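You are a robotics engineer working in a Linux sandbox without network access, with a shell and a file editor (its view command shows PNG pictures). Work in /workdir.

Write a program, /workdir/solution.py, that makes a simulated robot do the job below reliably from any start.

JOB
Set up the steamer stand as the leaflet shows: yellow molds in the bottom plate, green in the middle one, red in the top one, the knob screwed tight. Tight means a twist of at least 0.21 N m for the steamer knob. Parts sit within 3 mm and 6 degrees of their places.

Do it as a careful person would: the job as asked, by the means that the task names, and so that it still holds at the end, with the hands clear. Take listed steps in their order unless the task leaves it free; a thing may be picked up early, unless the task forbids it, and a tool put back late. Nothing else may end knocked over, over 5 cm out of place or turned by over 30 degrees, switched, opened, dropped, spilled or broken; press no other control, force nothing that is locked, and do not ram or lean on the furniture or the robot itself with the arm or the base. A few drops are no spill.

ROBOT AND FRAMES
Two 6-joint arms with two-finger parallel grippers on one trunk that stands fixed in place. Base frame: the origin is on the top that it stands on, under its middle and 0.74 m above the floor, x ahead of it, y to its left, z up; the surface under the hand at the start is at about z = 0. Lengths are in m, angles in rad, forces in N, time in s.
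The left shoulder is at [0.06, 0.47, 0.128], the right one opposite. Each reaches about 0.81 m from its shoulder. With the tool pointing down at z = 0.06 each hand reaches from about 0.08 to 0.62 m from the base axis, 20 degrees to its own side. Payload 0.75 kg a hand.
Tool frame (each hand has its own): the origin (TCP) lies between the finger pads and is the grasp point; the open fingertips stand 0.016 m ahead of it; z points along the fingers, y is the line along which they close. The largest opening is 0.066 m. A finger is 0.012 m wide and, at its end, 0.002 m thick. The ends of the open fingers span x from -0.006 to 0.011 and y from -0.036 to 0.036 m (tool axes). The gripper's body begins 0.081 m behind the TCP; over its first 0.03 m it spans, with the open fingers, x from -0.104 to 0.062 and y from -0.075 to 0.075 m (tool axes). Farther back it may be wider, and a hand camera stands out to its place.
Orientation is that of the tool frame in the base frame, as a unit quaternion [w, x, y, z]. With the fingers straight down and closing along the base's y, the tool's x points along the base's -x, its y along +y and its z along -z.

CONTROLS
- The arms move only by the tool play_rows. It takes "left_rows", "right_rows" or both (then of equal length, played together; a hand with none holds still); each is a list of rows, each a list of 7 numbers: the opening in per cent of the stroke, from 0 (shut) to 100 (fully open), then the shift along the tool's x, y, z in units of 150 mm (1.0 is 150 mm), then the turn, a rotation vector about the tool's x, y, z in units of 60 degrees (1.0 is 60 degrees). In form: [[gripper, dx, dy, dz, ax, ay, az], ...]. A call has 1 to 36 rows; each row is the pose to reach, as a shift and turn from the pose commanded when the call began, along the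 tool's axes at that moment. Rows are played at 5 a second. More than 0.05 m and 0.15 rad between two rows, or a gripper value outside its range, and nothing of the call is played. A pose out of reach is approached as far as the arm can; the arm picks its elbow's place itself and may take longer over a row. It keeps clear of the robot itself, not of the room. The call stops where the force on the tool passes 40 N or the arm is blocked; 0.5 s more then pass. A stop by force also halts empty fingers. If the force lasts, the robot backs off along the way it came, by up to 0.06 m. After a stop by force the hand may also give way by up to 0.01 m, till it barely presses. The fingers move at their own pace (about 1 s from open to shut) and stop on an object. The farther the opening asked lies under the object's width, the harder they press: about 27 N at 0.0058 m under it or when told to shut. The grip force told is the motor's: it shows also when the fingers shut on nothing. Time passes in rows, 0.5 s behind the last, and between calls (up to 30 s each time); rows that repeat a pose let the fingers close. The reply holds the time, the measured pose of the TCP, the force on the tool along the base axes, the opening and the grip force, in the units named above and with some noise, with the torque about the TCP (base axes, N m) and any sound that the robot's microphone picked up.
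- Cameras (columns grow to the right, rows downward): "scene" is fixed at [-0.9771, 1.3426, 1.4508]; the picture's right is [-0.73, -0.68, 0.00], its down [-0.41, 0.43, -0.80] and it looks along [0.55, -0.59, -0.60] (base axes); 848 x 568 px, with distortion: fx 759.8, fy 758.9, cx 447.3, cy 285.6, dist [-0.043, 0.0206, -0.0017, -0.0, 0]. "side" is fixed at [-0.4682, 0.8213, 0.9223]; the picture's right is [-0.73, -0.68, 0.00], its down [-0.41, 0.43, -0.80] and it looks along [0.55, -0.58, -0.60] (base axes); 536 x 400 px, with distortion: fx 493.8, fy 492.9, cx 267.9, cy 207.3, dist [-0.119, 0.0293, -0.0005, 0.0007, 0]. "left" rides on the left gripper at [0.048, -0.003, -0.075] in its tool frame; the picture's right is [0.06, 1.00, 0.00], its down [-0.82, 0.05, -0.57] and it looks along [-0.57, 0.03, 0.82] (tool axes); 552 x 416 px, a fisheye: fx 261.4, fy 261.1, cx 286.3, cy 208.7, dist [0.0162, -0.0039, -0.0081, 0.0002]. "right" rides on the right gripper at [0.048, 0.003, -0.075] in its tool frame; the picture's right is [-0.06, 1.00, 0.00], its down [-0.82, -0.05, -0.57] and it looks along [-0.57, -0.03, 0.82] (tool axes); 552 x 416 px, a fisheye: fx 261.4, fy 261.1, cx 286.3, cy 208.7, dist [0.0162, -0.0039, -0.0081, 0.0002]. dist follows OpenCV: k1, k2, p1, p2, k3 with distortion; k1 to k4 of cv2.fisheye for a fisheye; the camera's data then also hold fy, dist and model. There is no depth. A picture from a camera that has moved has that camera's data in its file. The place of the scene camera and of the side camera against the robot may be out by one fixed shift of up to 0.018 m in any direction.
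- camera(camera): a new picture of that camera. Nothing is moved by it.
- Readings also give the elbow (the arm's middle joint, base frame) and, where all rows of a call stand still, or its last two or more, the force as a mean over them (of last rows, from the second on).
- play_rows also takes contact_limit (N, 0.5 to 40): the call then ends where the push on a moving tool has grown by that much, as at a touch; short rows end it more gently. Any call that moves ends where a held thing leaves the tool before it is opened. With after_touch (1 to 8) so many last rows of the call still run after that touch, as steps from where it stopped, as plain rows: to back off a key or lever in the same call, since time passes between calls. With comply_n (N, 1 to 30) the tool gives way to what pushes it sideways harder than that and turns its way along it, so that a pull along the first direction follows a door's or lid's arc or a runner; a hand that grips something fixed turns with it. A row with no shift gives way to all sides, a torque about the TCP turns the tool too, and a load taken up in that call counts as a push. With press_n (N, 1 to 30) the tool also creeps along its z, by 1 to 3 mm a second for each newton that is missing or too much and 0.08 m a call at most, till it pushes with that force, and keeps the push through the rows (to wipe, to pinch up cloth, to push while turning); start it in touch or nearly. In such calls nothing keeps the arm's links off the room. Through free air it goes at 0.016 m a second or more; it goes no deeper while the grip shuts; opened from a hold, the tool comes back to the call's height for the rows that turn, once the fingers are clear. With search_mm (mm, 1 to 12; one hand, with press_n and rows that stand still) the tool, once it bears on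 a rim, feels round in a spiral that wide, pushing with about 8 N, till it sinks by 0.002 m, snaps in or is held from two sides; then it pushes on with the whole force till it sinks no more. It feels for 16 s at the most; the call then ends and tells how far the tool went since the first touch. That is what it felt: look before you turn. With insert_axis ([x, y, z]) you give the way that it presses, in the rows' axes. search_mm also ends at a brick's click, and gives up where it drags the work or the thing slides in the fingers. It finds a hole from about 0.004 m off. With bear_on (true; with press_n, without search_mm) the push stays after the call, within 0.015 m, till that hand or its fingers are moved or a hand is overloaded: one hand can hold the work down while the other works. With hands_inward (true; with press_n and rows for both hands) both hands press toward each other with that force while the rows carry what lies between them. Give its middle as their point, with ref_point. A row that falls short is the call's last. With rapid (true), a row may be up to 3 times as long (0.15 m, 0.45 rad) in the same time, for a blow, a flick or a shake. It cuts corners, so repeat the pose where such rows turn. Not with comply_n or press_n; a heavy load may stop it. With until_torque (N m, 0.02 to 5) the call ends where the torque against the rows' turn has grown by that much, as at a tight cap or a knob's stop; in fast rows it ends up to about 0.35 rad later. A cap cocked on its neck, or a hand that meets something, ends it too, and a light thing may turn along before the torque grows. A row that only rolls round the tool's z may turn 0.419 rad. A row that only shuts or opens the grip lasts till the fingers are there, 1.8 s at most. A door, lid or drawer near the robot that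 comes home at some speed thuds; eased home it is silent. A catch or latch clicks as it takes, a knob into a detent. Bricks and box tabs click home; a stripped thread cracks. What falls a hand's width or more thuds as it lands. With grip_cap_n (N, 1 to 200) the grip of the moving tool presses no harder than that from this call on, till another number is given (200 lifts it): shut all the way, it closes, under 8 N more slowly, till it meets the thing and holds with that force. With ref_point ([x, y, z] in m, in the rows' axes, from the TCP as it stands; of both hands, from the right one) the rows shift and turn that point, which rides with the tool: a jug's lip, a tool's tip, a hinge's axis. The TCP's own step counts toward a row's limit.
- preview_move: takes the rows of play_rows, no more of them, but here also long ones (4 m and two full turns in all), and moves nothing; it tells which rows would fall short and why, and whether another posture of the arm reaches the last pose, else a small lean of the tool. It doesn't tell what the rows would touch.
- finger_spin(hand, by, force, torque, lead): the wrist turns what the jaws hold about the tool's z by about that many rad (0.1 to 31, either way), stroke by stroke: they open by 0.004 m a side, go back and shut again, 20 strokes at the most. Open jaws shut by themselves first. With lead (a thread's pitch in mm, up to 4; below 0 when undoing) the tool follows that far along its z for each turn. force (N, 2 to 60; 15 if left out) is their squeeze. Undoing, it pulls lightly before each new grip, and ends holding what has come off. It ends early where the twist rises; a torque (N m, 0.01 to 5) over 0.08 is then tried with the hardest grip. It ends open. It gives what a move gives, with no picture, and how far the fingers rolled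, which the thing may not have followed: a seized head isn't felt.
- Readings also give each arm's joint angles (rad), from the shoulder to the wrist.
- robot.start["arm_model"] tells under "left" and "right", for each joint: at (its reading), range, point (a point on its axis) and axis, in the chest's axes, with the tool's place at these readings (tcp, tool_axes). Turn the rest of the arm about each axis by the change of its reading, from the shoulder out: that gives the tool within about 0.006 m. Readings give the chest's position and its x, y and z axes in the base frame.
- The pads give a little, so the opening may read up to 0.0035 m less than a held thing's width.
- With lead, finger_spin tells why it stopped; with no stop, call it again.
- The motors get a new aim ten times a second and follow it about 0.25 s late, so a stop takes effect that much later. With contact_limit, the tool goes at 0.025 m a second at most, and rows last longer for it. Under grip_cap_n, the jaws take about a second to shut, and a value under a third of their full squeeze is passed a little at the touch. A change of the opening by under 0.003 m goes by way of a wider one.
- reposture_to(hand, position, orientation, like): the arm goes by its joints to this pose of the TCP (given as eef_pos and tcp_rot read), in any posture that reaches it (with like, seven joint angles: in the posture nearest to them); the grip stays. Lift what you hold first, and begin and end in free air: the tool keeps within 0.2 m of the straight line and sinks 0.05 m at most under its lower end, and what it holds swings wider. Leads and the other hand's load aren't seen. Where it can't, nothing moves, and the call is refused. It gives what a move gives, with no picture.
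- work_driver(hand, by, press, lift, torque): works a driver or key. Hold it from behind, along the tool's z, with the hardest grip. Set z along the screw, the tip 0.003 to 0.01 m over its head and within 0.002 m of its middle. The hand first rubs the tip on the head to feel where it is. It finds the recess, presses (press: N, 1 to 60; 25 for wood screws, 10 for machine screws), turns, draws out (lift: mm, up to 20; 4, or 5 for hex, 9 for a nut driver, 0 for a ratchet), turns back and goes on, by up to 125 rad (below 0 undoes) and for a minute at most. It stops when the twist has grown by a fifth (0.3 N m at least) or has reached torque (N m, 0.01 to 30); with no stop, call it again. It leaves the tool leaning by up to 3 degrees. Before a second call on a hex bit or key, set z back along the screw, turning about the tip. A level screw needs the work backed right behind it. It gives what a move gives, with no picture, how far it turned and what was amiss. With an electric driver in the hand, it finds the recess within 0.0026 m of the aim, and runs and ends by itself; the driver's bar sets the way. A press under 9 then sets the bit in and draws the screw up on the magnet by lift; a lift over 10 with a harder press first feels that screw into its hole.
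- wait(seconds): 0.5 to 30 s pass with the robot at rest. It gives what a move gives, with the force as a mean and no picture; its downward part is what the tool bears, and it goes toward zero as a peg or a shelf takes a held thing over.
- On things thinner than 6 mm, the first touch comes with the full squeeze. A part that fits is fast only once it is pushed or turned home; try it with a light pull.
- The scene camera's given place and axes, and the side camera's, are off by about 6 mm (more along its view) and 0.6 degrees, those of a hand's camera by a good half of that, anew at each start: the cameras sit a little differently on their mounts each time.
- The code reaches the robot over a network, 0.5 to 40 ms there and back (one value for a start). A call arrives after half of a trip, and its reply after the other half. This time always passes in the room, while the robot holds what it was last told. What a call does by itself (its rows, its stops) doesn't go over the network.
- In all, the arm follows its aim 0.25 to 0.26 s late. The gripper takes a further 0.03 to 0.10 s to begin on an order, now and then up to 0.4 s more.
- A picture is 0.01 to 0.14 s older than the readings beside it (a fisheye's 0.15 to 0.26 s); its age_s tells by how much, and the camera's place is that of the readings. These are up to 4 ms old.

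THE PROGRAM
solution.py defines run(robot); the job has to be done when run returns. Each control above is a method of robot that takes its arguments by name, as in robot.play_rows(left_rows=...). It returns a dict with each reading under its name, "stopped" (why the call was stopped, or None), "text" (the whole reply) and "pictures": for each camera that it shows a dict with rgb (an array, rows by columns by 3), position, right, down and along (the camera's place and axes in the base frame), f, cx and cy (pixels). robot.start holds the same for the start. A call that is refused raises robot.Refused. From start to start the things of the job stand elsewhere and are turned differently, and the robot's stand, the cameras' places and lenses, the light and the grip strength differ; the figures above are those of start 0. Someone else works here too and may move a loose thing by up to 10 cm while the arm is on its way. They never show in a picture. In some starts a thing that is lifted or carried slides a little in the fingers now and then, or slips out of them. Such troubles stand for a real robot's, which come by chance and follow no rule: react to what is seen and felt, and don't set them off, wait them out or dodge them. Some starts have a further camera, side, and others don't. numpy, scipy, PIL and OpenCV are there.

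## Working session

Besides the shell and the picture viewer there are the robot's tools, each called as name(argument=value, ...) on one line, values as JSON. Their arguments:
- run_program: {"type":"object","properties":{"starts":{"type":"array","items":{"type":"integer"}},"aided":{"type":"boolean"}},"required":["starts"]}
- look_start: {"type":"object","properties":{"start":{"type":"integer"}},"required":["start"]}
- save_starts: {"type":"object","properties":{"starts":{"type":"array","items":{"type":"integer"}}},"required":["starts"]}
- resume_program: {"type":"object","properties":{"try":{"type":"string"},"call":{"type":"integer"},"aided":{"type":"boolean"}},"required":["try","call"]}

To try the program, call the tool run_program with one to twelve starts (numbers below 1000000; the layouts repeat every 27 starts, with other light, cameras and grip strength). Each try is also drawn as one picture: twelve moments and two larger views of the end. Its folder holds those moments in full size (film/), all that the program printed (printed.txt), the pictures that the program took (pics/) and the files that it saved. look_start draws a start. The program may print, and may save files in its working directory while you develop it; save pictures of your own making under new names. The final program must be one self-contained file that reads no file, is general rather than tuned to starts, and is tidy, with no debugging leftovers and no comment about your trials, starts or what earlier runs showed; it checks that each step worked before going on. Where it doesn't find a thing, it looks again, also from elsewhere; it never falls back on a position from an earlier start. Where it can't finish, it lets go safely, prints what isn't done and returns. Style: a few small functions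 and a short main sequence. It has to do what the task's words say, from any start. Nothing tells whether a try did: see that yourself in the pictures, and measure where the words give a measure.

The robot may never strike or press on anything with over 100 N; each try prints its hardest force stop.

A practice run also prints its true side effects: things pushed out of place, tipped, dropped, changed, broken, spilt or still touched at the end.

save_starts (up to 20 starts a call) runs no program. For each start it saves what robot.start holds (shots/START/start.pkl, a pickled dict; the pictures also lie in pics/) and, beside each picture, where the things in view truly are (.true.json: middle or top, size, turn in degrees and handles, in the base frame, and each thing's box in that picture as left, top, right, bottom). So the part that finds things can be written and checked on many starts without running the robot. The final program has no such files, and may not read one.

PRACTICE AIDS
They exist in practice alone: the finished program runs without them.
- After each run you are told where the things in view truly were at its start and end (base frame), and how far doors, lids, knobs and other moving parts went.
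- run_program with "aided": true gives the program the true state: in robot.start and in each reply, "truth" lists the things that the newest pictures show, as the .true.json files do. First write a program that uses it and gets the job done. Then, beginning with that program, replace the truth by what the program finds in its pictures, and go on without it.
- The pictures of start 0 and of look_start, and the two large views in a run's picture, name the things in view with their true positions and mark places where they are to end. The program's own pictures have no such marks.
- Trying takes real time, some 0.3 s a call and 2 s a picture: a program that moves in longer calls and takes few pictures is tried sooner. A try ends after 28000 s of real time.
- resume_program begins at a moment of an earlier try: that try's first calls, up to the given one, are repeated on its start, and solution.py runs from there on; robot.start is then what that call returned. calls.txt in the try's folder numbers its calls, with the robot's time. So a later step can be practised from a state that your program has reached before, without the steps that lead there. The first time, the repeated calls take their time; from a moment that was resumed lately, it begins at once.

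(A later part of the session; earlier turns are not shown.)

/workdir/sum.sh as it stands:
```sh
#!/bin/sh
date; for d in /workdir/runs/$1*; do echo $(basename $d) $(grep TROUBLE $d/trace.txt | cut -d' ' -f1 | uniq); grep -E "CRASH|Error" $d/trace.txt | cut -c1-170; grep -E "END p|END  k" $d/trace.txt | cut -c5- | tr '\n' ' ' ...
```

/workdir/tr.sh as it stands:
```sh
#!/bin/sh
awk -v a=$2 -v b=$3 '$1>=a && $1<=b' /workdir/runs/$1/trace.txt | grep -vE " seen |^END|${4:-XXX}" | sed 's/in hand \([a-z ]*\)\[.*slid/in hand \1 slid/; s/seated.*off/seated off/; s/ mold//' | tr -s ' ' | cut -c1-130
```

```bash
cd /workdir; cat src/g_steps.py src/z_main.py dev/log.py
```

```text
# ---------------------------------------------------------------- handling

SWING = 5.6                                             # rad that the wrist turns the knob at a time
TIGHT = 0.21                                            # N m


def plan(bench, arm, part, goal):
    """The grip (tool pose in the part's axes) that serves best both where the part lies and at the
    goal, the goal turned to suit it, and whether there is room for it."""
    kind, turns = part.kind, sweep(rz=np.arange(0, 360, part.kind.period))

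    def ratings(T, opening):
        posts = bench.posts(arm, T[0, 3] + kind.radius + 0.02)
        return np.array([arm.rate(T @ turns @ grip, opening, posts, HOVER) for grip in kind.grips])

    take, put = ratings(part.pose, bench.gape(part)), ratings(up(0.004) @ goal, kind.width + 0.01)
    worst = np.minimum(take.max(1), put.max(1))
    choice = np.argmax(2 * worst + take.max(1) + put.max(1) - 2 * kind.grips[:, 2, 2])
    trace('plan', kind.name, choice, take[choice].max().round(2), put[choice].max().round(2))
    turn = turns[take[choice].argmax()]
    return turn @ kind.grips[choice], goal @ turns[put[choice].argmax()] @ inv(turn), worst[choice] > 0


def pick(bench, arm, part, goal):
    """Take a part up. Gives the goal, turned as it suits the grip."""
    bench.use(arm).grip = STROKE
    for _ in range(5):
        grip, turned_goal, possible = plan(bench, arm, part, goal)
        before, part = part, bench.look_again(arm, part, grip)
        like = part.pose @ sweep(rz=np.arange(0, 360, part.kind.period))
        part = part._replace(pose=like[norm(turn_of(inv(before.pose) @ like), axis=1).argmin()])
        if possible and part.support and agree(before.pose @ grip, part.pose @ grip, 0.008, 10):
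            break
    else:
        raise Trouble(f"there is no sure way to grip the {part.kind.name}")
    arm.grip = bench.gape(part)
    bench.go(arm, up(HOVER - 0.01) @ part.pose @ grip)
    arm.settle(part.pose @ grip)
    arm.grasp(part.kind)
    bench.forget(part)
    outward = (place(part.pose) - arm.shoulder) * (1, 1, 0)
    clear_of_base = pose(outward * max(0, (BASE + 0.02 + part.kind.radius) / norm(outward) - 1))
    if not bench.bears(part):
        arm.vacated = clear_of_base @ part.pose
    arm.load, arm.held = part, inv(arm.tool) @ part.pose
    arm.move(up(0.03) @ clear_of_base @ arm.tool)
    if part.kind is not FOOT:
        look_in_hand(arm)
    return turned_goal


def let_go(arm):
    """Open, and rise clear of the part."""
    arm.load = None
    arm.set_grip(min(STROKE, arm.opening + 0.012))
    arm.move(up(HOVER) @ arm.tool)


def set_down(bench, arm, spot):
    turned, posts = spot @ sweep(rz=range(0, 360, 10)), bench.posts(arm, spot[0, 3] + 0.04)
    goal = turned[arm.rate(up(0.004) @ turned @ inv(arm.held), arm.opening + 0.01, posts, HOVER).argmax()]
    bench.go(arm, up(0.02) @ goal @ inv(arm.held))
    bench.loose.append(arm.load._replace(pose=goal))
    arm.load = None
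    arm.sink(goal @ inv(arm.held), np.arange(-0.012, 0.005, 0.004))
    let_go(arm)


def thread(bench, arm, kind, underside):
    """Fetch a part and get the rod's tip into its bore. Gives the tool's pose at the entry."""
    entry = inv(bench.stand) @ pick(bench, arm, bench.find(kind), bench.stand @ up(ROD + underside))
    for radius, count in ((0.001, 0), (0.0018, 6), (0.0034, 10)):
        middle = up(0.02) @ bench.stand @ entry
        sides = middle @ inv(arm.held) @ sweep(y=(-120, 120) if kind is PLATE else (-50, 50))
        sides = sides[arm.rate(sides, kind.width, bench.posts(arm, 0), 0) > 0.75] @ arm.held
        bench.sight_stand([look_in_hand(bench.go(arm, T @ inv(arm.held))) for T in (*sides, middle)], 0)
        for nudge in [(0, 0, 0), *ring(radius, 0, count)[:, :3]]:
            goal = pose(nudge) @ bench.stand @ entry @ inv(arm.held)
            arm.settle(up(0.005) @ goal, 0.0005)
            inside = arm.sink(goal, (0.002, 0.006, 0.01), 0.0045)
            trace('peck', np.round(nudge, 4), inside, ((place(arm.tool) - place(goal)) * 1000).round(1), arm.reply[arm.name + '_force'])
            if inside:
                arm.load = None
                return goal
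    raise Trouble(f"the {kind.name} does not go onto the rod")


def free_hands(bench):
    """After trouble: rise clear, and put back whatever is still held."""
    for arm in bench.arms:
        with suppress(Trouble):
            if arm.load and arm.opening > arm.load.kind.width / 3:
                arm.move(up(0.02) @ arm.tool)
            elif arm.adrift or not arm.grip:
                let_go(arm)
        if arm.adrift:
            arm.anchor()
        if arm.load:
            set_down(bench, arm, arm.vacated)


# ---------------------------------------------------------------- steps

def wake(bench):
    """Calibrate the hand cameras."""
    for arm in bench.arms:
        if not any(bench.lookout(arm, number).calibrate() for number in (1, 0, 4)):
            raise Trouble(f"the {arm.name} camera does not show the fingertips")


def true_up(bench):
    """Find the joints' zero errors: with them the foot stands level and at one place in every picture."""
    bench.loose = []
    foot = bench.find(FOOT)
    seen = [[(arm.angles, inv(arm.tool) @ part.pose) for view in bench.circle(arm, foot.pose, 7)
             for part in spot([view], FOOT, around(foot.pose, 0, 80, 4))[-1:]] for arm in bench.arms]
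    if min(map(len, seen)) < 4:
        raise Trouble("the foot is not seen well enough")

    def misfit(x):
        terms = []
        for arm, offsets, pairs in zip(bench.arms, (x[:6], x[6:12]), seen):
            q, feet = map(np.array, zip(*pairs))
            feet = arm.forward(q + offsets) @ feet
            drift = place(arm.forward(q + offsets) - arm.forward(q)).mean(0)
            terms += [(place(feet) - (*x[12:], 0)) / (0.001, 0.001, 0.002), feet[:, :2, 2] / 0.006,
                      drift / 0.006, offsets / (0.04, 0.03, 0.03, 0.1, 0.06, 0.04)]
        return np.concatenate([term.ravel() for term in terms])

    rough = least_squares(misfit, np.r_[np.zeros(12), foot.pose[:2, 3]], loss="soft_l1")
    result = least_squares(misfit, rough.x, loss="cauchy")
    trace('offsets', (result.x[:12] / DEG).round(1), result.x[12:], [len(s) for s in seen], np.percentile(abs(result.fun), (50, 75, 90)).round(2))
    if np.percentile(abs(result.fun), 75) > 2:
        raise Trouble("the pictures of the foot disagree")
    bench.left.offsets, bench.right.offsets, middle = np.split(result.x, (6, 12))
    bench.loose = [foot._replace(pose=pose((*middle, 0)))]


def place_foot(bench):
    """Have the foot stand on bare table where both arms work well; it is moved only if need be."""
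    bench.stand = None
    foot, views = bench.find(FOOT), bench.survey()
    spots = around(foot.pose, 0, 250, 5)
    rim = apply(spots, np.vstack([ring(r, 0.005, 24)[:, :3] for r in (0.03, 0.055, 0.068)]))
    taken = np.max([view.sample(np.float32(view.like[..., PLAIN] < 0.5) * view.open, view.project(rim))
                    for view in views], 0)
    faults = [gap(spots, pose(bench.left.shoulder)) - 0.473, gap(spots, pose(bench.right.shoulder)) - 0.553,
              0.24 - spots[:, 0, 3], taken.mean(1)]
    faults += [0.08 + part.kind.radius - gap(spots, part.pose) for part in bench.loose if part is not foot]
    goal = spots[(np.clip(faults, 0, None).sum(0) + 0.1 * gap(spots, foot.pose)).argmin()]
    trace('foot to', goal)
    if gap(goal, foot.pose) > 0.012:
        set_down(bench, bench.left, pick(bench, bench.left, foot, goal))
        foot = bench.find(FOOT)
    bench.forget(foot)
    x, y = bench.right.shoulder[:2] - foot.pose[:2, 3]
    bench.bearing = np.arctan2(y, x)                    # one hole of each plate faces the right arm
    bench.stand = pose(place(foot.pose)) @ about_z(bench.bearing)
    bench.find_stand(bench.left)
    if gap(goal, bench.stand) > 0.02:
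        raise Trouble("the foot has left its place")


def line_up(bench):
    """Turn the top plate, if need be, until its holes stand over those of the others."""
    arm = bench.left
    for _ in range(5):
        bench.find_stand(arm)
        error = wrap(bench.bearing - heading(bench.stand), 120 * DEG)
        trace('line', error / DEG)
        if abs(error) < (4 if bench.plates == 1 else 2.3) * DEG:
            bench.bearing -= error / bench.plates
            return
        plate = Part(PLATE, bench.stand @ up(deck(bench.plates) + 0.006), 1)
        grip, arm.grip = plan(bench, arm, plate, plate.pose)[0], bench.gape(plate)
        bench.go(arm, up(HOVER) @ plate.pose @ grip).settle(plate.pose @ grip)
        arm.grasp(PLATE)
        bench.sight_stand([arm.look()], 24)
        arm.move(plate.pose @ about_z(wrap(bench.bearing - heading(bench.stand), 120 * DEG)) @ grip)
        let_go(arm)
    raise Trouble("the plates do not line up")


def add_plate(bench, tier):
    arm, depth = bench.left, ROD + 0.003 - deck(tier)
    if bench.plates < tier:
        if bench.plates:
            bench.find_stand(arm)
        else:
            place_foot(bench)
        entry = thread(bench, arm, PLATE, 0.003)
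        bench.plates, bench.filled = tier, []
        arm.sink(entry, [*np.arange(0.018, depth - 0.004, 0.008), depth], 0.008)
        trace('down', ((place(arm.tool) - place(up(-depth) @ entry)) * 1000).round(1), arm.reply[arm.name + '_force'])
        let_go(arm)
    line_up(bench)


def add_mold(bench, kind, hole):
    arm = bench.right
    seat = inv(bench.stand) @ pick(bench, arm, bench.find(kind), bench.seats()[hole])
    bench.sight_stand([look_in_hand(bench.go(arm, up(HOVER) @ bench.stand @ seat @ inv(arm.held)))], 6)
    goal = bench.stand @ seat @ inv(arm.held)
    bench.go(arm, up(0.025) @ goal).settle(up(0.018) @ goal)
    arm.sink(goal, (-0.01, -0.004))
    trace('down', ((place(arm.tool) - place(goal)) * 1000).round(1))
    let_go(arm)
    views = bench.peer(arm, goal)
    bench.sight_stand(views, 12)
    mold = locate(views, kind, bench.seats()[hole])
    trace('seated', kind.name, mold.pose, 'off', fmt(inv(bench.seats()[hole]) @ mold.pose), round(mold.support, 2))
    off = inv(bench.seats()[hole]) @ mold.pose
    if mold.support < 0.2 or norm(off[:2, 3]) > 0.005 or off[2, 3] + kind.radius * tilt(off) > 0.005:
        raise Trouble(f"the {kind.name} does not sit in its hole")
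    bench.filled.append(hole)


def fill_plate(bench, kind):
    bench.inspect(bench.right)
    for hole in (2, 1, 0):
        if hole not in bench.filled:
            add_mold(bench, kind, hole)
    bench.inspect(bench.right)
    if len(bench.filled) < 3:
        raise Trouble(f"a {kind.name} has left its hole")
    line_up(bench)


def grip_knob(bench, arm, aside, force):
    """Grip the knob from straight above, the wrist wound back and its axis so far aside, and bear down
    so that the foot does not spin."""
    def over(T):
        q = arm.joints(pose(place(T)) @ up(0.006) @ about_y(np.pi))
        return arm.forward(np.r_[q[:5], -SWING / 2]) @ pose((-aside, 0, 0))

    guess = bench.stand @ up(KNOB_HEIGHT)
    bench.go(arm, up(HOVER) @ over(guess)).move(over(guess))
    knob = locate([arm.look()], KNOB, guess)
    trace('again', 'knob', knob.pose, knob.support)
    if knob.support < 0.15:
        raise Trouble("the knob is not on the rod")
    bench.stand[:2, 3] = knob.pose[:2, 3]
    arm.settle(over(knob.pose), 0.0007)
    arm.grasp(KNOB)
    arm.bear_down(force)


def run_down(bench, arm):
    """Turn the knob by one swing of the wrist. Tells whether it has come up against the hub."""
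    grip_knob(bench, arm, 0, 12)
    with suppress(Trouble):
        arm.play(arm.command @ about_z(np.linspace(0, SWING, 29)), until_torque=0.18)
    seated = arm.adrift or arm.reply[arm.name + "_moment"][2] > 0.24
    trace('swing', arm.reply['stopped'], arm.reply['left_moment'], arm.reply['left_force'])
    free_hands(bench)
    return seated


def tighten(bench, arm):
    """Turn the knob on slowly. Gives the twist that it has borne, less the wrist's own friction."""
    friction, torques = np.mean([arm.twist() for _ in range(5)][1:]), [0, 0, 0]
    grip_knob(bench, arm, 0.003, 17)
    while np.mean(torques[-4:]) < 1.7 * TIGHT and len(torques) < 20:
        torques.append(arm.twist() - friction)
    trace('torques', friction, np.round(torques[3:], 2), arm.reply['left_force'], arm.opening)
    free_hands(bench)
    return np.convolve(torques, np.ones(4) / 4).max()


def add_knob(bench):
    knob = locate([bench.find_stand(bench.right)], KNOB, bench.stand @ up(KNOB_HEIGHT))
    trace('on rod', 'knob', knob.pose, knob.support)
    if knob.support < 0.25:
        thread(bench, bench.right, KNOB, 0.028)
        let_go(bench.right)
    bench.find_stand(bench.left)
    if not any(run_down(bench, bench.left) and tighten(bench, bench.left) > 1.25 * TIGHT for _ in range(10)):
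        raise Trouble("the knob does not get tight")


def park(bench):
    for arm in bench.arms:
        bench.lookout(arm)


def attempt(bench, step):
    """Carry a step out; after trouble take stock and try again. Tells whether it was done."""
    for tries in range(8):
        try:
            free_hands(bench)
            if tries:
                bench.survey()
            step(bench)
            return True
        except (Trouble, bench.left.robot.Refused) as trouble:
            print("Trouble:", trouble)
            trace('TROUBLE', trouble)
    return False


def run(robot):
    bench = Bench(robot)
    steps = {"camera calibration": wake, "arm calibration": true_up}
    for tier, kind in enumerate(MOLDS, 1):
        steps[f"plate {tier}"] = partial(add_plate, tier=tier)
        steps[f"{kind.name}s"] = partial(fill_plate, kind=kind)
    steps["knob"] = add_knob
    for name in list(steps):
        if not attempt(bench, steps[name]):
            print("Not done:", ", ".join(steps))
            break
        del steps[name]
    attempt(bench, park)
import pickle,sys,time
LOG=[]
def _save(): pickle.dump(LOG,open('views.pkl','wb'))
def _picture(self):
    r=self.robot.camera(camera=self.name); p=r['pictures'][self.name]; self.truth=r.get('truth')
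    f=sys._getframe(2)
    LOG.append(dict(lens={k:v for k,v in p.items() if k!='rgb'},hand=self.name,tool=self.tool,mount=self.mount,opening=self.opening,truth=self.truth,tag=f.f_code.co_name,t=self.reply['t'],load=self.load and self.load.kind.name,held=self.held,marks=[],offsets=self.offsets))
    _save()
    return p
Arm.picture=_picture
def fmt(T): return f'{(place(T)*1000).round(1)} t{(T[:2,2]/DEG).round(1)}{"" if T[2,2]>0 else "INV"} h{heading(T)/DEG:.1f}'
np.set_printoptions(linewidth=200,suppress=True,precision=4,legacy='1.25')
TR=open('trace.txt','w')
def trace(*a):
    if LOG:
        for x in a:
            if isinstance(x,np.ndarray) and x.shape==(4,4): LOG[-1]['marks'].append((a[0],a[1] if isinstance(a[1],(str,int)) else None,x)); _save()
    print(len(LOG)-1,*[fmt(x) if isinstance(x,np.ndarray) and x.shape==(4,4) else round(float(x),4) if isinstance(x,(float,np.floating)) else x for x in a],file=TR,flush=True)
def verdict(robot):
    T={}
    for c in ('scene','left','right'):
        for t in robot.camera(camera=c).get('truth') or []: T[t['name'],tuple(t['centre'])]=t
        if not T: return
    T=list(T.values()); F=[t for t in T if t['name']=='steamer foot'][0]; c0=np.array([*F['centre'][:2],0])
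    for n in ('steamer foot','steamer plate','batter mold','steamer knob'):
        print('END',n[-5:],*[f"r{1000*np.hypot(*(t['centre']-c0)[:2]):.0f} z{1000*t['centre'][2]:.0f} t{t['tilt']}"+(f" y{t['yaw']%(120 if 'pl' in n else 360):.0f}" if 'mold' not in n else '')+';' for t in sorted(T,key=lambda t:t['centre'][2]) if t['name']==n],file=TR,flush=True)
PLAYS=[]; _play=Arm.play
def play(self,commands,**o):
    q0=self.angles.copy(); c0=self.joints(self.command)
    try: _play(self,commands,**o)
    finally: PLAYS.append(dict(hand=self.name,q0=q0,c0=c0,c=self.joints(commands),q=self.angles,load=self.load and self.load.kind.name,tag=[sys._getframe(i).f_code.co_name for i in (1,2,3,4)],reply={k:v for k,v in self.reply.items() if k not in('truth','pictures')},view=len(LOG),want=getattr(self,'want',None),sag=self.sag.copy(),offsets=self.offsets))
_follow=Arm.follow
def follow(self,q,**o): self.want=q[-1]; _follow(self,q,**o)
Arm.play=play; Arm.follow=follow
_run=run
def run(robot):
    try: _run(robot)
    except Exception as e:
        import traceback; trace('CRASH',traceback.format_exc()[-900:] if not isinstance(e,Trouble) else e)
    verdict(robot); pickle.dump(PLAYS,open('plays.pkl','wb')); trace('cpu',time.process_time())
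```

```bash
cd /workdir; ./sum.sh 031; ./tr.sh 031_start93 0 260
```

```text
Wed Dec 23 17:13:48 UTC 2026
031_start166 27
plate r0 z52 t0 y86; r0 z97 t0 y86; r0 z142 t0 y87;  knob r0 z182 t0 y138; ;
 line 1 -0 -14 -11 -0 0 -0 -1
152 torques 0.0625 [0.23 0.3 0.28 0.33 0.36 0.41 0.44] [-1.2, 1.5, 9.6] 0.0313
031_start189
plate r1 z52 t0 y101; r1 z97 t0 y103; r1 z142 t0 y103;  knob r0 z182 t0 y200; ;
 line 0 -3 -0 -2 -1 -1
146 torques 0.06 [0.18 0.24 0.28 0.32 0.36 0.32 0.4 0.4 ] [-1.3, -0.8, 13.0] 0.0309
031_start191
plate r0 z52 t0 y85; r0 z97 t0 y86; r0 z142 t0 y85;  knob r0 z182 t0 y1; ;
 line -5 -1 1 -1 0 -1 -0
130 torques 0.0925 [0.2 0.22 0.29 0.33 0.39 0.39 0.43] [2.7, -6.3, 17.1] 0.0311
031_start194 23
plate r1 z52 t0 y92; r1 z97 t0 y92; r1 z142 t0 y92;  knob r0 z182 t0 y323; ;
 line 0 0 0 0 -0 -4 0
147 torques 0.0825 [0.2 0.32 0.31 0.35 0.36 0.32 0.31 0.2 0.35 0.43 0.48] [1.1, -0.8, 12.6] 0.0311
031_start198 38 46
plate r0 z52 t0 y84; r0 z97 t0 y84; r0 z142 t0 y84;  knob r0 z182 t0 y224; ;
 line 0 1 -0 1 0 0
163 torques 0.05 [0.23 0.28 0.31 0.31 0.33 0.43 0.44] [1.0, -4.9, 14.1] 0.0312
031_start199
plate r1 z52 t0 y94; r1 z97 t0 y93; r1 z142 t0 y92;  knob r0 z182 t0 y7; ;
 line 0 1 0 0 0 1
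142 torques 0.09 [0.23 0.25 0.26 0.31 0.32 0.32 0.38 0.32 0.4 0.31 0.3 0.38 0.38 0.43] [-1.3, 2.0, 10.5] 0.031
031_start205
plate r1 z52 t0 y96; r0 z97 t0 y96; r0 z142 t0 y96;  knob r0 z182 t0 y14; ;
 line 1 0 -5 -0 -0 -0 -0
142 torques 0.075 [0.32 0.26 0.34 0.38 0.34 0.39] [-0.7, 0.5, 9.9] 0.0316
031_start209
plate r0 z52 t0 y96; r1 z97 t0 y97; r0 z142 t0 y97;  knob r0 z182 t0 y150; ;
 line -0 0 -1 -0 0 0
137 torques 0.0775 [0.21 0.24 0.21 0.28 0.27 0.3 0.45 0.39 0.36] [-0.2, -3.9, 13.0] 0.0312
031_start211
plate r1 z52 t0 y91; r0 z97 t0 y93; r1 z142 t0 y93;  knob r0 z182 t0 y323; ;
 line 0 0 -1 -0 1 0
130 torques 0.0825 [0.24 0.28 0.29 0.32 0.3 0.32 0.27 0.35 0.4 0.4 0.4 ] [-1.8, 1.1, 10.6] 0.0311
031_start215
plate r0 z52 t0 y96; r0 z97 t0 y96; r0 z142 t0 y95;  knob r0 z182 t0 y221; ;
 line -0 1 -0 0 1 0
139 torques 0.0725 [0.17 0.24 0.33 0.23 0.24 0.25 0.28 0.39 0.43 0.46] [-1.3, 0.0, 12.7] 0.031
031_start277
plate r0 z52 t0 y97; r0 z97 t0 y97; r0 z142 t0 y97;  knob r0 z182 t0 y357; ;
 line 0 0 1 0 0 0
135 torques 0.0875 [0.21 0.26 0.29 0.31 0.36 0.4 0.43] [0.1, -3.1, 13.5] 0.031
031_start93 26
plate r1 z52 t0 y85; r1 z97 t0 y85; r1 z142 t0 y84;  knob r0 z182 t0 y46; ;
 line 0 0 0 1 0 -0
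153 torques 0.0675 [0.2 0.26 0.28 0.33 0.33 0.38 0.42] [-0.1, -1.8, 11.3] 0.0312
20 offsets [ 0.8 0.3 0. -0.2 0.3 2.9 -0.2 0.4 -0.6 1.7 -1.7 -2.6] [ 0.4106 -0.0545] [7, 7] [0.48 1.14 2.32]
24 foot to [260.6 45.5 0. ] t[0. 0.] h-0.0
24 plan foot 0 0.89 0.98
26 again foot [411.7 -52. -4.1] t[ 0.5 -1.3] h0.1 0.48
26 TROUBLE the left arm stopped: stopped in row 10 (left hand): the force on the tool passed its limit at 40 N (the readings are f
26 TROUBLE the left arm stopped: stopped in row 16 (left hand): the force on the tool passed its limit at 40 N (the readings are f
26 TROUBLE the left arm stopped: stopped in row 8 (left hand): the force on the tool passed its limit at 40 N (the readings are fr
26 TROUBLE the left arm stopped: stopped in row 6 (left hand): the force on the tool passed its limit at 40 N (the readings are fr
34 foot to [261.7 43. 0. ] t[0. 0.] h-0.0
34 plan foot 1 0.98 0.94
36 again foot [412.7 -61.4 -2.7] t[-0.1 0.1] h-0.0 0.56
37 stand 0 [260.8 43.4 0.2] t[0.1 0.3] h-111.5 [] 0.69
37 plan plate 2 0.9 0.98
39 again plate [196.4 199.2 10.4] t[-7.5 -0.3] h8.7 0.37
40 in hand plate slid [ 0.2 -1.5 0.3] t[-0.1 0.7] h0.1 [0.78, 0.79, 0.79, 0.79, 0.22, 0.12] 0.016
41 in hand plate slid [ 0.5 0. -0. ] t[-0. -0.1] h0.1 [0.85, 0.85, 0.85, 0.84, 0.21, 0.14] 0.016
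42 in hand plate slid [-0. -0. -0.1] t[-0. -0.] h-0.0 [0.8, 0.81, 0.8, 0.8, 0.17, 0.13] 0.016
43 in hand plate slid [-0. 0. -0.] t[-0. -0.] h0.1 [0.8, 0.8, 0.8, 0.8, 0.19, 0.12] 0.016
43 stand 0 [263. 45.9 0.5] t[-0.1 -0. ] h-111.5 [] 0.52
43 peck [0 0 0] True [ 0.1 -0. -10.4] [0.4, 0.5, 0.4]
43 down [ 0. -0.3 0.6] [0.4, -1.7, 2.8]
44 stand 1 [258.7 44.8 -0.6] t[0.6 0.1] h-111.8 [] 0.64
44 line 0.3613
45 stand 1 [262.4 45.6 0.7] t[ 0.3 -0.1] h-111.2 [] 0.61
45 shares [0. 0. 0.]
45 plan yellow 1 0.91 0.89
47 again yellow [ 258.4 -226. 25.6] t[0.2 0. ] h-0.0 0.72
47 plan yellow 1 0.91 0.89
49 again yellow [ 257.4 -226. 24.6] t[3. 8.] h-0.3 0.54
50 in hand yellow slid [ 3. 0.2 -1.6] t[-1.2 -5. ] h-0.1 [0.45, 0.7, 0.45, 0.34, 0.35, 0.18] 0.0416
51 in hand yellow slid [ 0.1 -0.3 -0.1] t[0.2 0.2] h0.0 [0.62, 0.64, 0.63, 0.64, 0.29, 0.33] 0.0416
51 stand 1 [264. 45.1 -0.7] t[ 0.2 -0. ] h-111.6 [] 0.78
51 down [-0.2 0.3 5.5]
53 stand 1 [262.8 46. 0.9] t[0.6 0.3] h-111.6 [] 0.48
53 seated off [-0.3 0.3 0.6] t[0. 0.5] h-128.4 0.57
53 plan yellow 0 0.85 0.84
55 again yellow [ 406.1 -278.4 25.2] t[0.1 0.1] h0.0 0.71
55 plan yellow 1 0.91 0.9
57 again yellow [ 405.3 -277.9 25.1] t[ 0.2 -0.1] h0.0 0.71
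58 in hand yellow slid [ 1. -0.6 -1.7] t[0.5 0.6] h-0.0 [0.57, 0.6, 0.43, 0.54, 0.38, 0.27] 0.0428
59 in hand yellow slid [ 0.4 0. -0.6] t[-0.1 -0. ] h0.0 [0.58, 0.59, 0.57, 0.49, 0.35, 0.24] 0.0422
59 stand 1 [263.8 46.8 -0.1] t[ 0.1 -0.2] h-110.8 [2] 0.78
59 down [0. 0.2 5.6]
61 stand 1 [264.5 45.9 1. ] t[-0. -0.1] h-111.3 [2] 0.42
61 seated off [-0.2 1.2 -0.1] t[ 0. -0.4] h-8.4 0.54
61 plan yellow 0 0.89 0.85
63 again yellow [ 345. -352.1 23.2] t[-1.5 6.7] h-0.8 0.56
63 plan yellow 1 0.91 0.91
65 again yellow [ 345.9 -352.1 25.9] t[ 0. -0.2] h0.0 0.65
66 in hand yellow slid [-0.8 1. -1.7] t[ 0.1 -0.4] h0.0 [0.53, 0.57, 0.49, 0.36, 0.4, 0.18] 0.0412
67 in hand yellow slid [ 0.2 -1.5 0.5] t[-0.1 0.2] h0.0 [0.63, 0.61, 0.6, 0.53, 0.32, 0.28] 0.0412
67 stand 1 [266.2 46.1 -1.3] t[-0.1 0.4] h-112.2 [2, 1] 0.65
67 down [ 0.4 -0.9 3.5]
69 stand 1 [262.4 46.5 -0.4] t[0.6 0. ] h-110.7 [2, 1] 0.33
69 seated off [ 3.1 0.9 -2.2] t[-13.3 -4.3] h110.1 0.5
70 stand 1 [262.4 44.5 0.3] t[ 0.3 -0. ] h-111.2 [2, 1, 0] 0.58
70 shares [0.86 0.71 0.86]
71 stand 1 [260.4 41.6 -1.2] t[0.3 0.3] h-112.1 [2, 1, 0] 0.62
71 line 0.324
72 stand 1 [260.1 43.1 -1.9] t[0.1 0.3] h-112.1 [2, 1, 0] 0.6
72 plan plate 2 0.91 0.98
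74 again plate [468. 324.6 10.6] t[ 0.6 -0.3] h-58.7 0.46
75 in hand plate slid [-0.5 -0.1 0.3] t[-0.4 0.4] h-0.7 [0.87, 0.89, 0.89, 0.89, 0.15, 0.1] 0.0168
76 in hand plate slid [-0. 0.2 -0. ] t[0.1 0.1] h0.1 [0.83, 0.82, 0.82, 0.83, 0.24, 0.15] 0.0168
77 in hand plate slid [-0. 0. -0.] t[-0.1 -0.1] h-0.0 [0.76, 0.76, 0.76, 0.76, 0.19, 0.11] 0.0168
78 in hand plate slid [-0. 0. -0.] t[ 0. -0.] h-0.0 [0.79, 0.79, 0.78, 0.79, 0.19, 0.12] 0.0168
78 stand 1 [264.1 45.3 -2.6] t[ 0.2 -0.2] h-112.1 [2, 1, 0] 0.48
78 peck [0 0 0] True [ -1. 1.1 -10.2] [0.7, -1.2, 2.0]
78 down [-1. 0.7 1.5] [0.7, -0.7, 1.8]
79 stand 2 [261.1 43.3 -1.2] t[0.1 0.1] h-112.2 [] 0.77
79 line 0.0235
80 stand 2 [263.8 46.1 -0.8] t[0.1 0.1] h-111.4 [] 0.72
80 shares [0. 0. 0.]
80 plan green 0 0.88 0.92
82 again green [ 328.9 -218.6 23.2] t[-4. 5.2] h-0.4 0.51
83 in hand green slid [1. 0.7 1. ] t[ 4.6 -4.6] h-0.3 [0.3, 0.64, 0.34, 0.64, 0.2, 0.24] 0.0422
84 in hand green slid [-0.2 -0.3 -0. ] t[0.2 0. ] h0.0 [0.65, 0.65, 0.6, 0.33, 0.27, 0.37] 0.042
84 stand 2 [265.1 45.1 -0.9] t[0.2 0.1] h-112.0 [] 0.73
84 down [0.1 0.7 5.1]
86 stand 2 [264.6 45.1 -0.9] t[0.3 0.2] h-112.1 [] 0.43
86 seated off [-0.2 -0.6 0.2] t[-0. 0.2] h-127.9 0.5
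86 plan green 0 0.92 0.92
88 again green [ 431.4 -339.3 24.9] t[0.9 0.1] h0.2 0.47
88 plan green 0 0.92 0.92
90 again green [ 431.8 -338.6 24.4] t[1.8 6.6] h-1.2 0.49
91 in hand green slid [ 0.9 -1. -1.4] t[-1.4 -6.3] h0.6 [0.37, 0.57, 0.58, 0.57, 0.21, 0.25] 0.0436
92 in hand green slid [-0.1 -0.1 -1.7] t[0.1 0.1] h-0.0 [0.73, 0.73, 0.72, 0.72, 0.2, 0.18] 0.0432
92 stand 2 [265.1 46.6 -0.4] t[ 0. -0.] h-111.5 [2] 0.72
92 down [-0.4 -0.5 4.8]
94 stand 2 [265.2 46.3 0.5] t[ 0.1 -0.1] h-111.7 [2] 0.44
94 seated off [ 0.7 -0.2 0.4] t[-0.4 -0.5] h-8.5 0.65
94 plan green 0 -0.08 0.95
96 again green [ 266.5 -292.4 24.8] t[0.9 0.5] h-0.6 0.65
96 plan green 0 0.91 0.95
98 again green [ 265.8 -293.1 25.8] t[0.9 0.1] h0.4 0.46
99 in hand green slid [ 0.2 0.4 -0.9] t[-0.1 0.1] h0.0 [0.61, 0.51, 0.48, 0.31, 0.37, 0.28] 0.042
100 in hand green slid [ 1.8 -1.7 -1.4] t[-0.4 0.8] h0.1 [0.63, 0.67, 0.65, 0.68, 0.32, 0.25] 0.042
100 stand 2 [266. 46.1 -1. ] t[-0.1 0.2] h-112.1 [2, 1] 0.6
100 down [ 0. -1.4 3. ]
102 stand 2 [262.6 47.7 0.5] t[ 0.2 -0.1] h-111.7 [2, 1] 0.33
102 seated off [ 1.6 2.9 -0.9] t[ 0. -0.2] h111.7 0.51
103 stand 2 [264.7 44.8 -0.3] t[0. 0.] h-111.9 [2, 1, 0] 0.58
103 shares [0.93 0.86 0.97]
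104 stand 2 [261.2 42.7 -1.6] t[0. 0.1] h-112.8 [2, 1, 0] 0.62
104 line 0.6605
105 stand 2 [261.1 43.1 -1. ] t[0.1 0.2] h-112.9 [2, 1, 0] 0.61
105 plan plate 8 0.89 0.96
107 again plate [241.7 404. 11.7] t[-2.4 1.1] h45.1 0.54
108 in hand plate slid [1. 0.3 0.7] t[ 0.3 -1. ] h-0.1 [0.9, 0.88, 0.88, 0.9, 0.28, 0.15] 0.0172
109 in hand plate slid [ 0.4 -0.1 -0.1] t[0. 0.1] h-0.1 [0.78, 0.78, 0.79, 0.75, 0.16, 0.14] 0.0172
110 in hand plate slid [0. 0. 0.] t[-0. 0.1] h0.1 [0.75, 0.75, 0.75, 0.75, 0.12, 0.12] 0.0172
111 in hand plate slid [0. 0. 0.] t[-0. 0.] h0.0 [0.72, 0.72, 0.72, 0.71, 0.13, 0.09] 0.0172
111 stand 2 [262.8 45.5 -0.4] t[-0. -0.1] h-112.9 [2, 1, 0] 0.39
111 peck [0 0 0] True [ 0.4 0.2 -9.3] [-0.2, 0.1, 1.6]
111 down [-0. 0.3 0.8] [0.1, -0.9, 1.8]
112 stand 3 [260.6 44. -2.1] t[0.1 0. ] h-112.7 [] 0.72
112 line 0.2078
113 stand 3 [264.2 46.4 0.7] t[0. 0.1] h-112.4 [] 0.57
113 shares [0. 0. 0.]
113 plan red 1 0.92 0.87
115 again red [ 398. -211.9 24.6] t[ 0. -0.] h0.0 0.59
115 plan red 1 0.92 0.87
117 again red [ 396.8 -211.2 25.4] t[4.6 5. ] h0.3 0.48
118 in hand red slid [ 2.9 3.2 -1.6] t[-4.1 -5.7] h0.7 [0.36, 0.6, 0.65, 0.32, 0.19, 0.2] 0.0422
119 in hand red slid [ 1.6 -1.2 -0.8] t[-0.2 1.1] h0.9 [0.51, 0.59, 0.6, 0.34, 0.27, 0.2] 0.0422
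119 stand 3 [264.4 44.4 -1.1] t[0.2 0.1] h-112.2 [] 0.73
119 down [-0.2 -0.1 0.4]
121 stand 3 [263.8 44.1 -1. ] t[0.3 0.3] h-111.9 [] 0.59
121 seated off [0. 1.4 0.4] t[-0.1 0.4] h-128.1 0.72
121 plan red 1 0.88 0.89
123 again red [ 336.7 -286.9 26.9] t[0. 0.7] h0.7 0.51
124 in hand red slid [ 1.1 4.1 -2.6] t[-0.1 -1.8] h-0.0 [0.58, 0.67, 0.68, 0.56, 0.23, 0.18] 0.0428
125 in hand red slid [ 0. 0.6 -0.6] t[0.4 0.1] h0.2 [0.57, 0.57, 0.59, 0.56, 0.36, 0.2] 0.0428
125 stand 3 [264.4 46.1 0.4] t[ 0. -0.] h-111.4 [2] 0.76
125 down [ 0.9 -0.1 4.5]
127 stand 3 [263.9 46.1 0. ] t[ 0.2 -0.1] h-111.6 [2] 0.49
127 seated off [ 0.7 0.2 -0.4] t[ 0.3 -0.9] h-8.3 0.72
127 plan red 0 0.91 0.98
129 again red [ 274.3 -359.2 25.8] t[1. 1.3] h0.4 0.65
130 in hand red slid [-0.2 -1.7 -2.4] t[-0. 0.] h0.0 [0.62, 0.62, 0.62, 0.56, 0.21, 0.18] 0.0428
131 in hand red slid [-0.2 0.6 0.3] t[-0. -0.2] h0.0 [0.66, 0.63, 0.61, 0.48, 0.38, 0.22] 0.0428
131 stand 3 [265. 47.1 -0.6] t[0.1 0. ] h-112.3 [2, 1] 0.68
131 down [ 1. -1. 5.]
133 stand 3 [264.5 45.9 -0.4] t[0.1 0.2] h-112.4 [2, 1] 0.47
133 seated off [0.6 0.9 0.6] t[ 0.2 -0. ] h112.4 0.72
134 stand 3 [263.5 45.3 -0.5] t[ 0.1 -0. ] h-111.8 [2, 1, 0] 0.55
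134 shares [0.89 0.76 0.9 ]
135 stand 3 [261.1 43.3 -2.3] t[ 0. -0.] h-112.4 [2, 1, 0] 0.55
135 line -0.1968
136 stand 3 [264.3 47. -0.4] t[ 0. -0.] h-111.8 [2, 1, 0] 0.55
136 on rod knob [261.5 39.8 191.9] t[0. 0.] h0.0 0.0
136 plan knob 0 0.91 0.95
138 again knob [ 352.4 -423.6 39. ] t[-3.6 -2.1] h27.2 0.67
138 plan knob 0 0.88 0.95
140 again knob [ 352.5 -421.9 39.3] t[1.7 1.3] h28.9 0.95
141 in hand knob slid [-0.6 -1.4 -1.3] t[-0. -0.1] h-0.0 [0.85, 0.76, 0.77, 0.31, 0.45, 0.19] 0.0312
142 in hand knob slid [ 0.1 -0.5 -5.8] t[ 0.4 -2.5] h-0.5 [0.53, 0.75, 0.74, 0.75, 0.46, 0.25] 0.031
143 in hand knob slid [-0. -0. -2.8] t[ 0.1 -0.8] h-0.4 [0.76, 0.83, 0.83, 0.83, 0.4, 0.38] 0.031
144 in hand knob slid [-0.1 0.1 0.2] t[-0. -0.] h0.0 [0.81, 0.81, 0.81, 0.81, 0.42, 0.31] 0.031
144 stand 3 [263.9 45.2 -0.2] t[0.2 0.1] h-111.8 [2, 1, 0] 0.41
144 peck [0 0 0] True [ 0.6 0.4 -8.8] [3.2, 7.2, 5.5]
145 stand 3 [261.7 43.2 -1.3] t[-0. 0.] h-112.7 [2, 1, 0] 0.45
146 again knob [263.3 43.8 200.6] t[-0.1 6.5] h23.6 0.6875
146 swing None [-0.17, -0.11, 0.09] [-4.0, 5.8, 5.7]
147 again knob [264.1 43.9 199.4] t[0.5 5.4] h18.6 0.6835
147 swing None [-0.41, 0.2, 0.13] [-0.6, 5.3, 3.0]
148 again knob [267.5 42.2 198.7] t[1.1 3.7] h13.7 0.7013
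148 swing None [-0.12, 0.02, 0.11] [2.3, -3.6, 13.1]
149 again knob [268.9 42.1 197.4] t[0.3 3.2] h8.1 0.7895
149 swing None [-0.03, -0.21, 0.07] [-0.7, -0.7, 12.6]
150 again knob [269.2 42.5 196. ] t[0.6 2.9] h3.2 0.7632
150 swing None [-0.45, 0.34, 0.15] [0.8, 0.0, 2.6]
151 again knob [271.9 42.1 194.9] t[0.3 1.1] h-1.6 0.8272
151 swing None [-0.32, 0.21, 0.1] [2.9, -2.9, 6.3]
152 again knob [274.3 41.6 193.8] t[0.8 0.5] h38.1 0.8293
152 swing stopped in row 25 (left hand): the torque grew by the amount asked; the commanded pose is now the measured one [-0.02, -
153 again knob [274.1 41.7 192.5] t[0. 0.2] h-3.5 0.8553
153 torques 0.0675 [0.2 0.26 0.28 0.33 0.33 0.38 0.42] [-0.1, -1.8, 11.3] 0.0312
153 cpu 314.6194
```

```bash
cd /workdir/dev; cat pl.py; python3 pl.py 031_start93 26 27; cat t45.py; ls ../runs/031_start93 ../runs/031_start93/film
```

```text
from t10 import *
import sys
run,a,z=sys.argv[1],int(sys.argv[2]),int(sys.argv[3]); b=bench_for(0)
for n,p in enumerate(pickle.load(open(f'../runs/{run}/plays.pkl','rb'))):
    if a<=p['view']-1<=z:
        A=getattr(b,p['hand']); h=p['hand']
        print(n,p['view']-1,h[0],'/'.join(p['tag'][1:4]),len(p['c']),'want',(place(A.forward(p['want']))*1000).round(),'miss',(place(A.forward(p['q']+p['offsets'])-A.forward(p['want']))*1000).round(1),'q',p['q'].round(2),'F',p['reply'][h+'_force'],p['reply'][h+'_opening'],(p['reply']['stopped'] or '')[:60], 'SHORT' if 'short' in p['reply']['text'] else '')
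34 26 l follow/travel/go 3 want [412. -54. 181.] miss [-1.   1.3  2.8] q [-0.98  0.68  0.76 -0.03  1.19  0.03] F [-2.9, 4.8, -0.3] 0.026  
35 26 l follow/move/settle 6 want [412. -54. 156.] miss [-1.   0.5 -0.3] q [-0.98  0.68  0.85 -0.04  1.11  0.04] F [-0.4, 2.5, 0.4] 0.026  
36 26 l follow/move/settle 3 want [412. -54. 156.] miss [0.2 0.  1.3] q [-0.98  0.68  0.85 -0.03  1.1   0.03] F [2.9, -4.7, 2.2] 0.026  
37 26 l follow/move/settle 3 want [412. -54. 156.] miss [-1.2  0.5 -4.7] q [-0.98  0.68  0.87 -0.04  1.09  0.04] F [-0.6, -0.5, -0.3] 0.026  
38 26 l follow/move/settle 3 want [412. -54. 156.] miss [-0.7  1.1  0.9] q [-0.98  0.68  0.85 -0.03  1.11  0.04] F [-6.6, 10.3, -3.5] 0.026  
39 26 l follow/move/settle 3 want [412. -54. 156.] miss [ 0.1 -0.5 -1. ] q [-0.98  0.68  0.86 -0.04  1.09  0.04] F [3.9, -5.5, 2.6] 0.026  
40 26 l follow/move/settle 3 want [412. -54. 156.] miss [-0.4  0.3 -0.6] q [-0.98  0.68  0.85 -0.04  1.1   0.03] F [-2.4, 3.1, -0.4] 0.026  
41 26 l grasp/pick/place_foot 2 want [412. -54. 156.] miss [-0.8  0.6  0.2] q [-0.98  0.68  0.85 -0.04  1.1   0.03] F [-7.0, 8.9, -1.1] 0.0076  
42 26 l follow/move/pick 6 want [412. -54. 187.] miss [ -1.1   3.5 -11.9] q [-0.98  0.7   0.75 -0.03  1.22  0.02] F [-9.8, 14.8, -11.5] 0.0076  
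43 26 l follow/travel/go 24 want [259.  47. 181.] miss [ 125.4 -102.   -21.5] q [-1.04  0.7   0.78  0.03  1.25 -0.11] F [-6.7, 11.8, -5.0] 0.0076 stopped in row 10 (left hand): the force on the tool passed  
44 26 l follow/move/free_hands 5 want [384. -55. 179.] miss [-1.3 -0.4  6.3] q [-1.04  0.71  0.68  0.02  1.34 -0.1 ] F [-9.7, 15.4, -12.1] 0.0076  
45 26 l follow/travel/go 19 want [412. -54. 177.] miss [-20.3 -10.7 -18.8] q [-1.02  0.79  0.62 -0.02  1.33 -0.02] F [-9.2, 14.0, -5.6] 0.0076 stopped in row 16 (left hand): the force on the tool passed  
46 26 l follow/move/free_hands 5 want [391. -65. 178.] miss [-0.4  0.9  5. ] q [-1.02  0.8   0.51 -0.01  1.41 -0.02] F [-9.1, 15.7, -11.6] 0.0076  
47 26 l follow/travel/go 21 want [412. -54. 177.] miss [-35.9  13.9 -17.2] q [-1.03  0.84  0.49 -0.01  1.58 -0.03] F [4.2, -7.2, 2.6] 0.0076 stopped in row 8 (left hand): the force on the tool passed i 
48 26 l follow/move/free_hands 5 want [372. -34. 177.] miss [ 0.7 -1.4 -7.5] q [-1.03  0.84  0.46 -0.01  1.62 -0.03] F [12.9, -21.6, -3.4] 0.0074  
49 26 l follow/travel/go 22 want [412. -54. 177.] miss [-47.7  35.4 -16.3] q [-1.03  0.83  0.49 -0.    1.7  -0.04] F [-1.7, 3.3, -6.2] 0.0076 stopped in row 6 (left hand): the force on the tool passed i 
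50 26 l follow/move/free_hands 5 want [360. -13. 177.] miss [ 0.   0.  -4.5] q [-1.03  0.8   0.51  0.    1.72 -0.04] F [4.9, -7.7, -8.0] 0.0076  
51 26 l follow/travel/go 24 want [412. -54. 177.] miss [ -3.9  -0.8 -16. ] q [-0.99  0.7   0.79 -0.04  1.17  0.03] F [9.3, -17.3, 0.3] 0.0076  
52 26 l follow/move/sink 5 want [412. -54. 169.] miss [-2.9 -1.1 -8.9] q [-0.99  0.69  0.81 -0.04  1.15  0.03] F [3.4, -6.7, -3.0] 0.0076  
53 26 l follow/move/sink 4 want [412. -54. 165.] miss [-1.9 -2.2 -5.6] q [-0.99  0.69  0.82 -0.04  1.13  0.03] F [6.7, -12.9, 0.6] 0.0076  
54 26 l follow/move/sink 3 want [412. -54. 161.] miss [-1.8 -2.3 -1.7] q [-0.99  0.69  0.83 -0.04  1.12  0.03] F [7.5, -14.6, 3.0] 0.0076  
55 26 l follow/move/sink 3 want [412. -54. 157.] miss [-1.4 -3.2  1.6] q [-0.99  0.68  0.85 -0.04  1.09  0.03] F [8.1, -13.3, 4.9] 0.0076  
56 26 l follow/move/sink 4 want [412. -54. 153.] miss [-1.1 -4.   5.7] q [-0.99  0.67  0.87 -0.04  1.07  0.03] F [7.2, -12.8, 7.3] 0.0076  
57 26 l let_go/set_down/free_hands 2 want [412. -54. 153.] miss [-0.7 -4.7  5.6] q [-0.99  0.67  0.87 -0.04  1.06  0.03] F [5.1, -6.9, 3.0] 0.0196  
58 26 l follow/move/let_go 7 want [411. -59. 193.] miss [0.6 0.8 3.1] q [-0.99  0.69  0.71 -0.03  1.2   0.03] F [-5.6, 9.5, -4.2] 0.0196  
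59 26 l follow/travel/go 22 want [364. 300. 245.] miss [1.  0.7 0.1] q [-0.52 -0.04  1.55  0.01  1.62 -0.56] F [4.3, -2.3, 1.1] 0.0196  
60 27 l follow/travel/go 10 want [214. 320. 245.] miss [ 1.1 -1.9  0.1] q [-0.79 -0.47  1.96  0.    1.64 -0.83] F [3.7, -2.5, 2.9] 0.0196  
from t10 import *
b=bench_for(12)
for run,ns in (('028_start147',[43]),('028_start174',[41])):
    P=pickle.load(open(f'../runs/{run}/plays.pkl','rb'))
    ns+=[i for i,p in enumerate(P) if p['load']=='foot' and p['tag'][2]=='travel'][-1:]
    for n in ns:
        p=P[n]; print(run,n,p['reply']['text'][:0],p['reply']['t']-P[n-1]['reply']['t']); print(np.c_[p['c'].round(2),(place(b.left.forward(p['c']))*1000).round()][:11])
print(P[41]['reply']['text'][:900])
../runs/031_start93:
calls.txt
film
film.png
pics
plays.pkl
printed.txt
solution.py
trace.txt
views.pkl

../runs/031_start93/film:
00_0s.png
01_43s.png
02_87s.png
03_157s.png
04_259s.png
05_408s.png
06_510s.png
07_710s.png
08_984s.png
09_1213s.png
10_1419s.png
11_1542s.png
```

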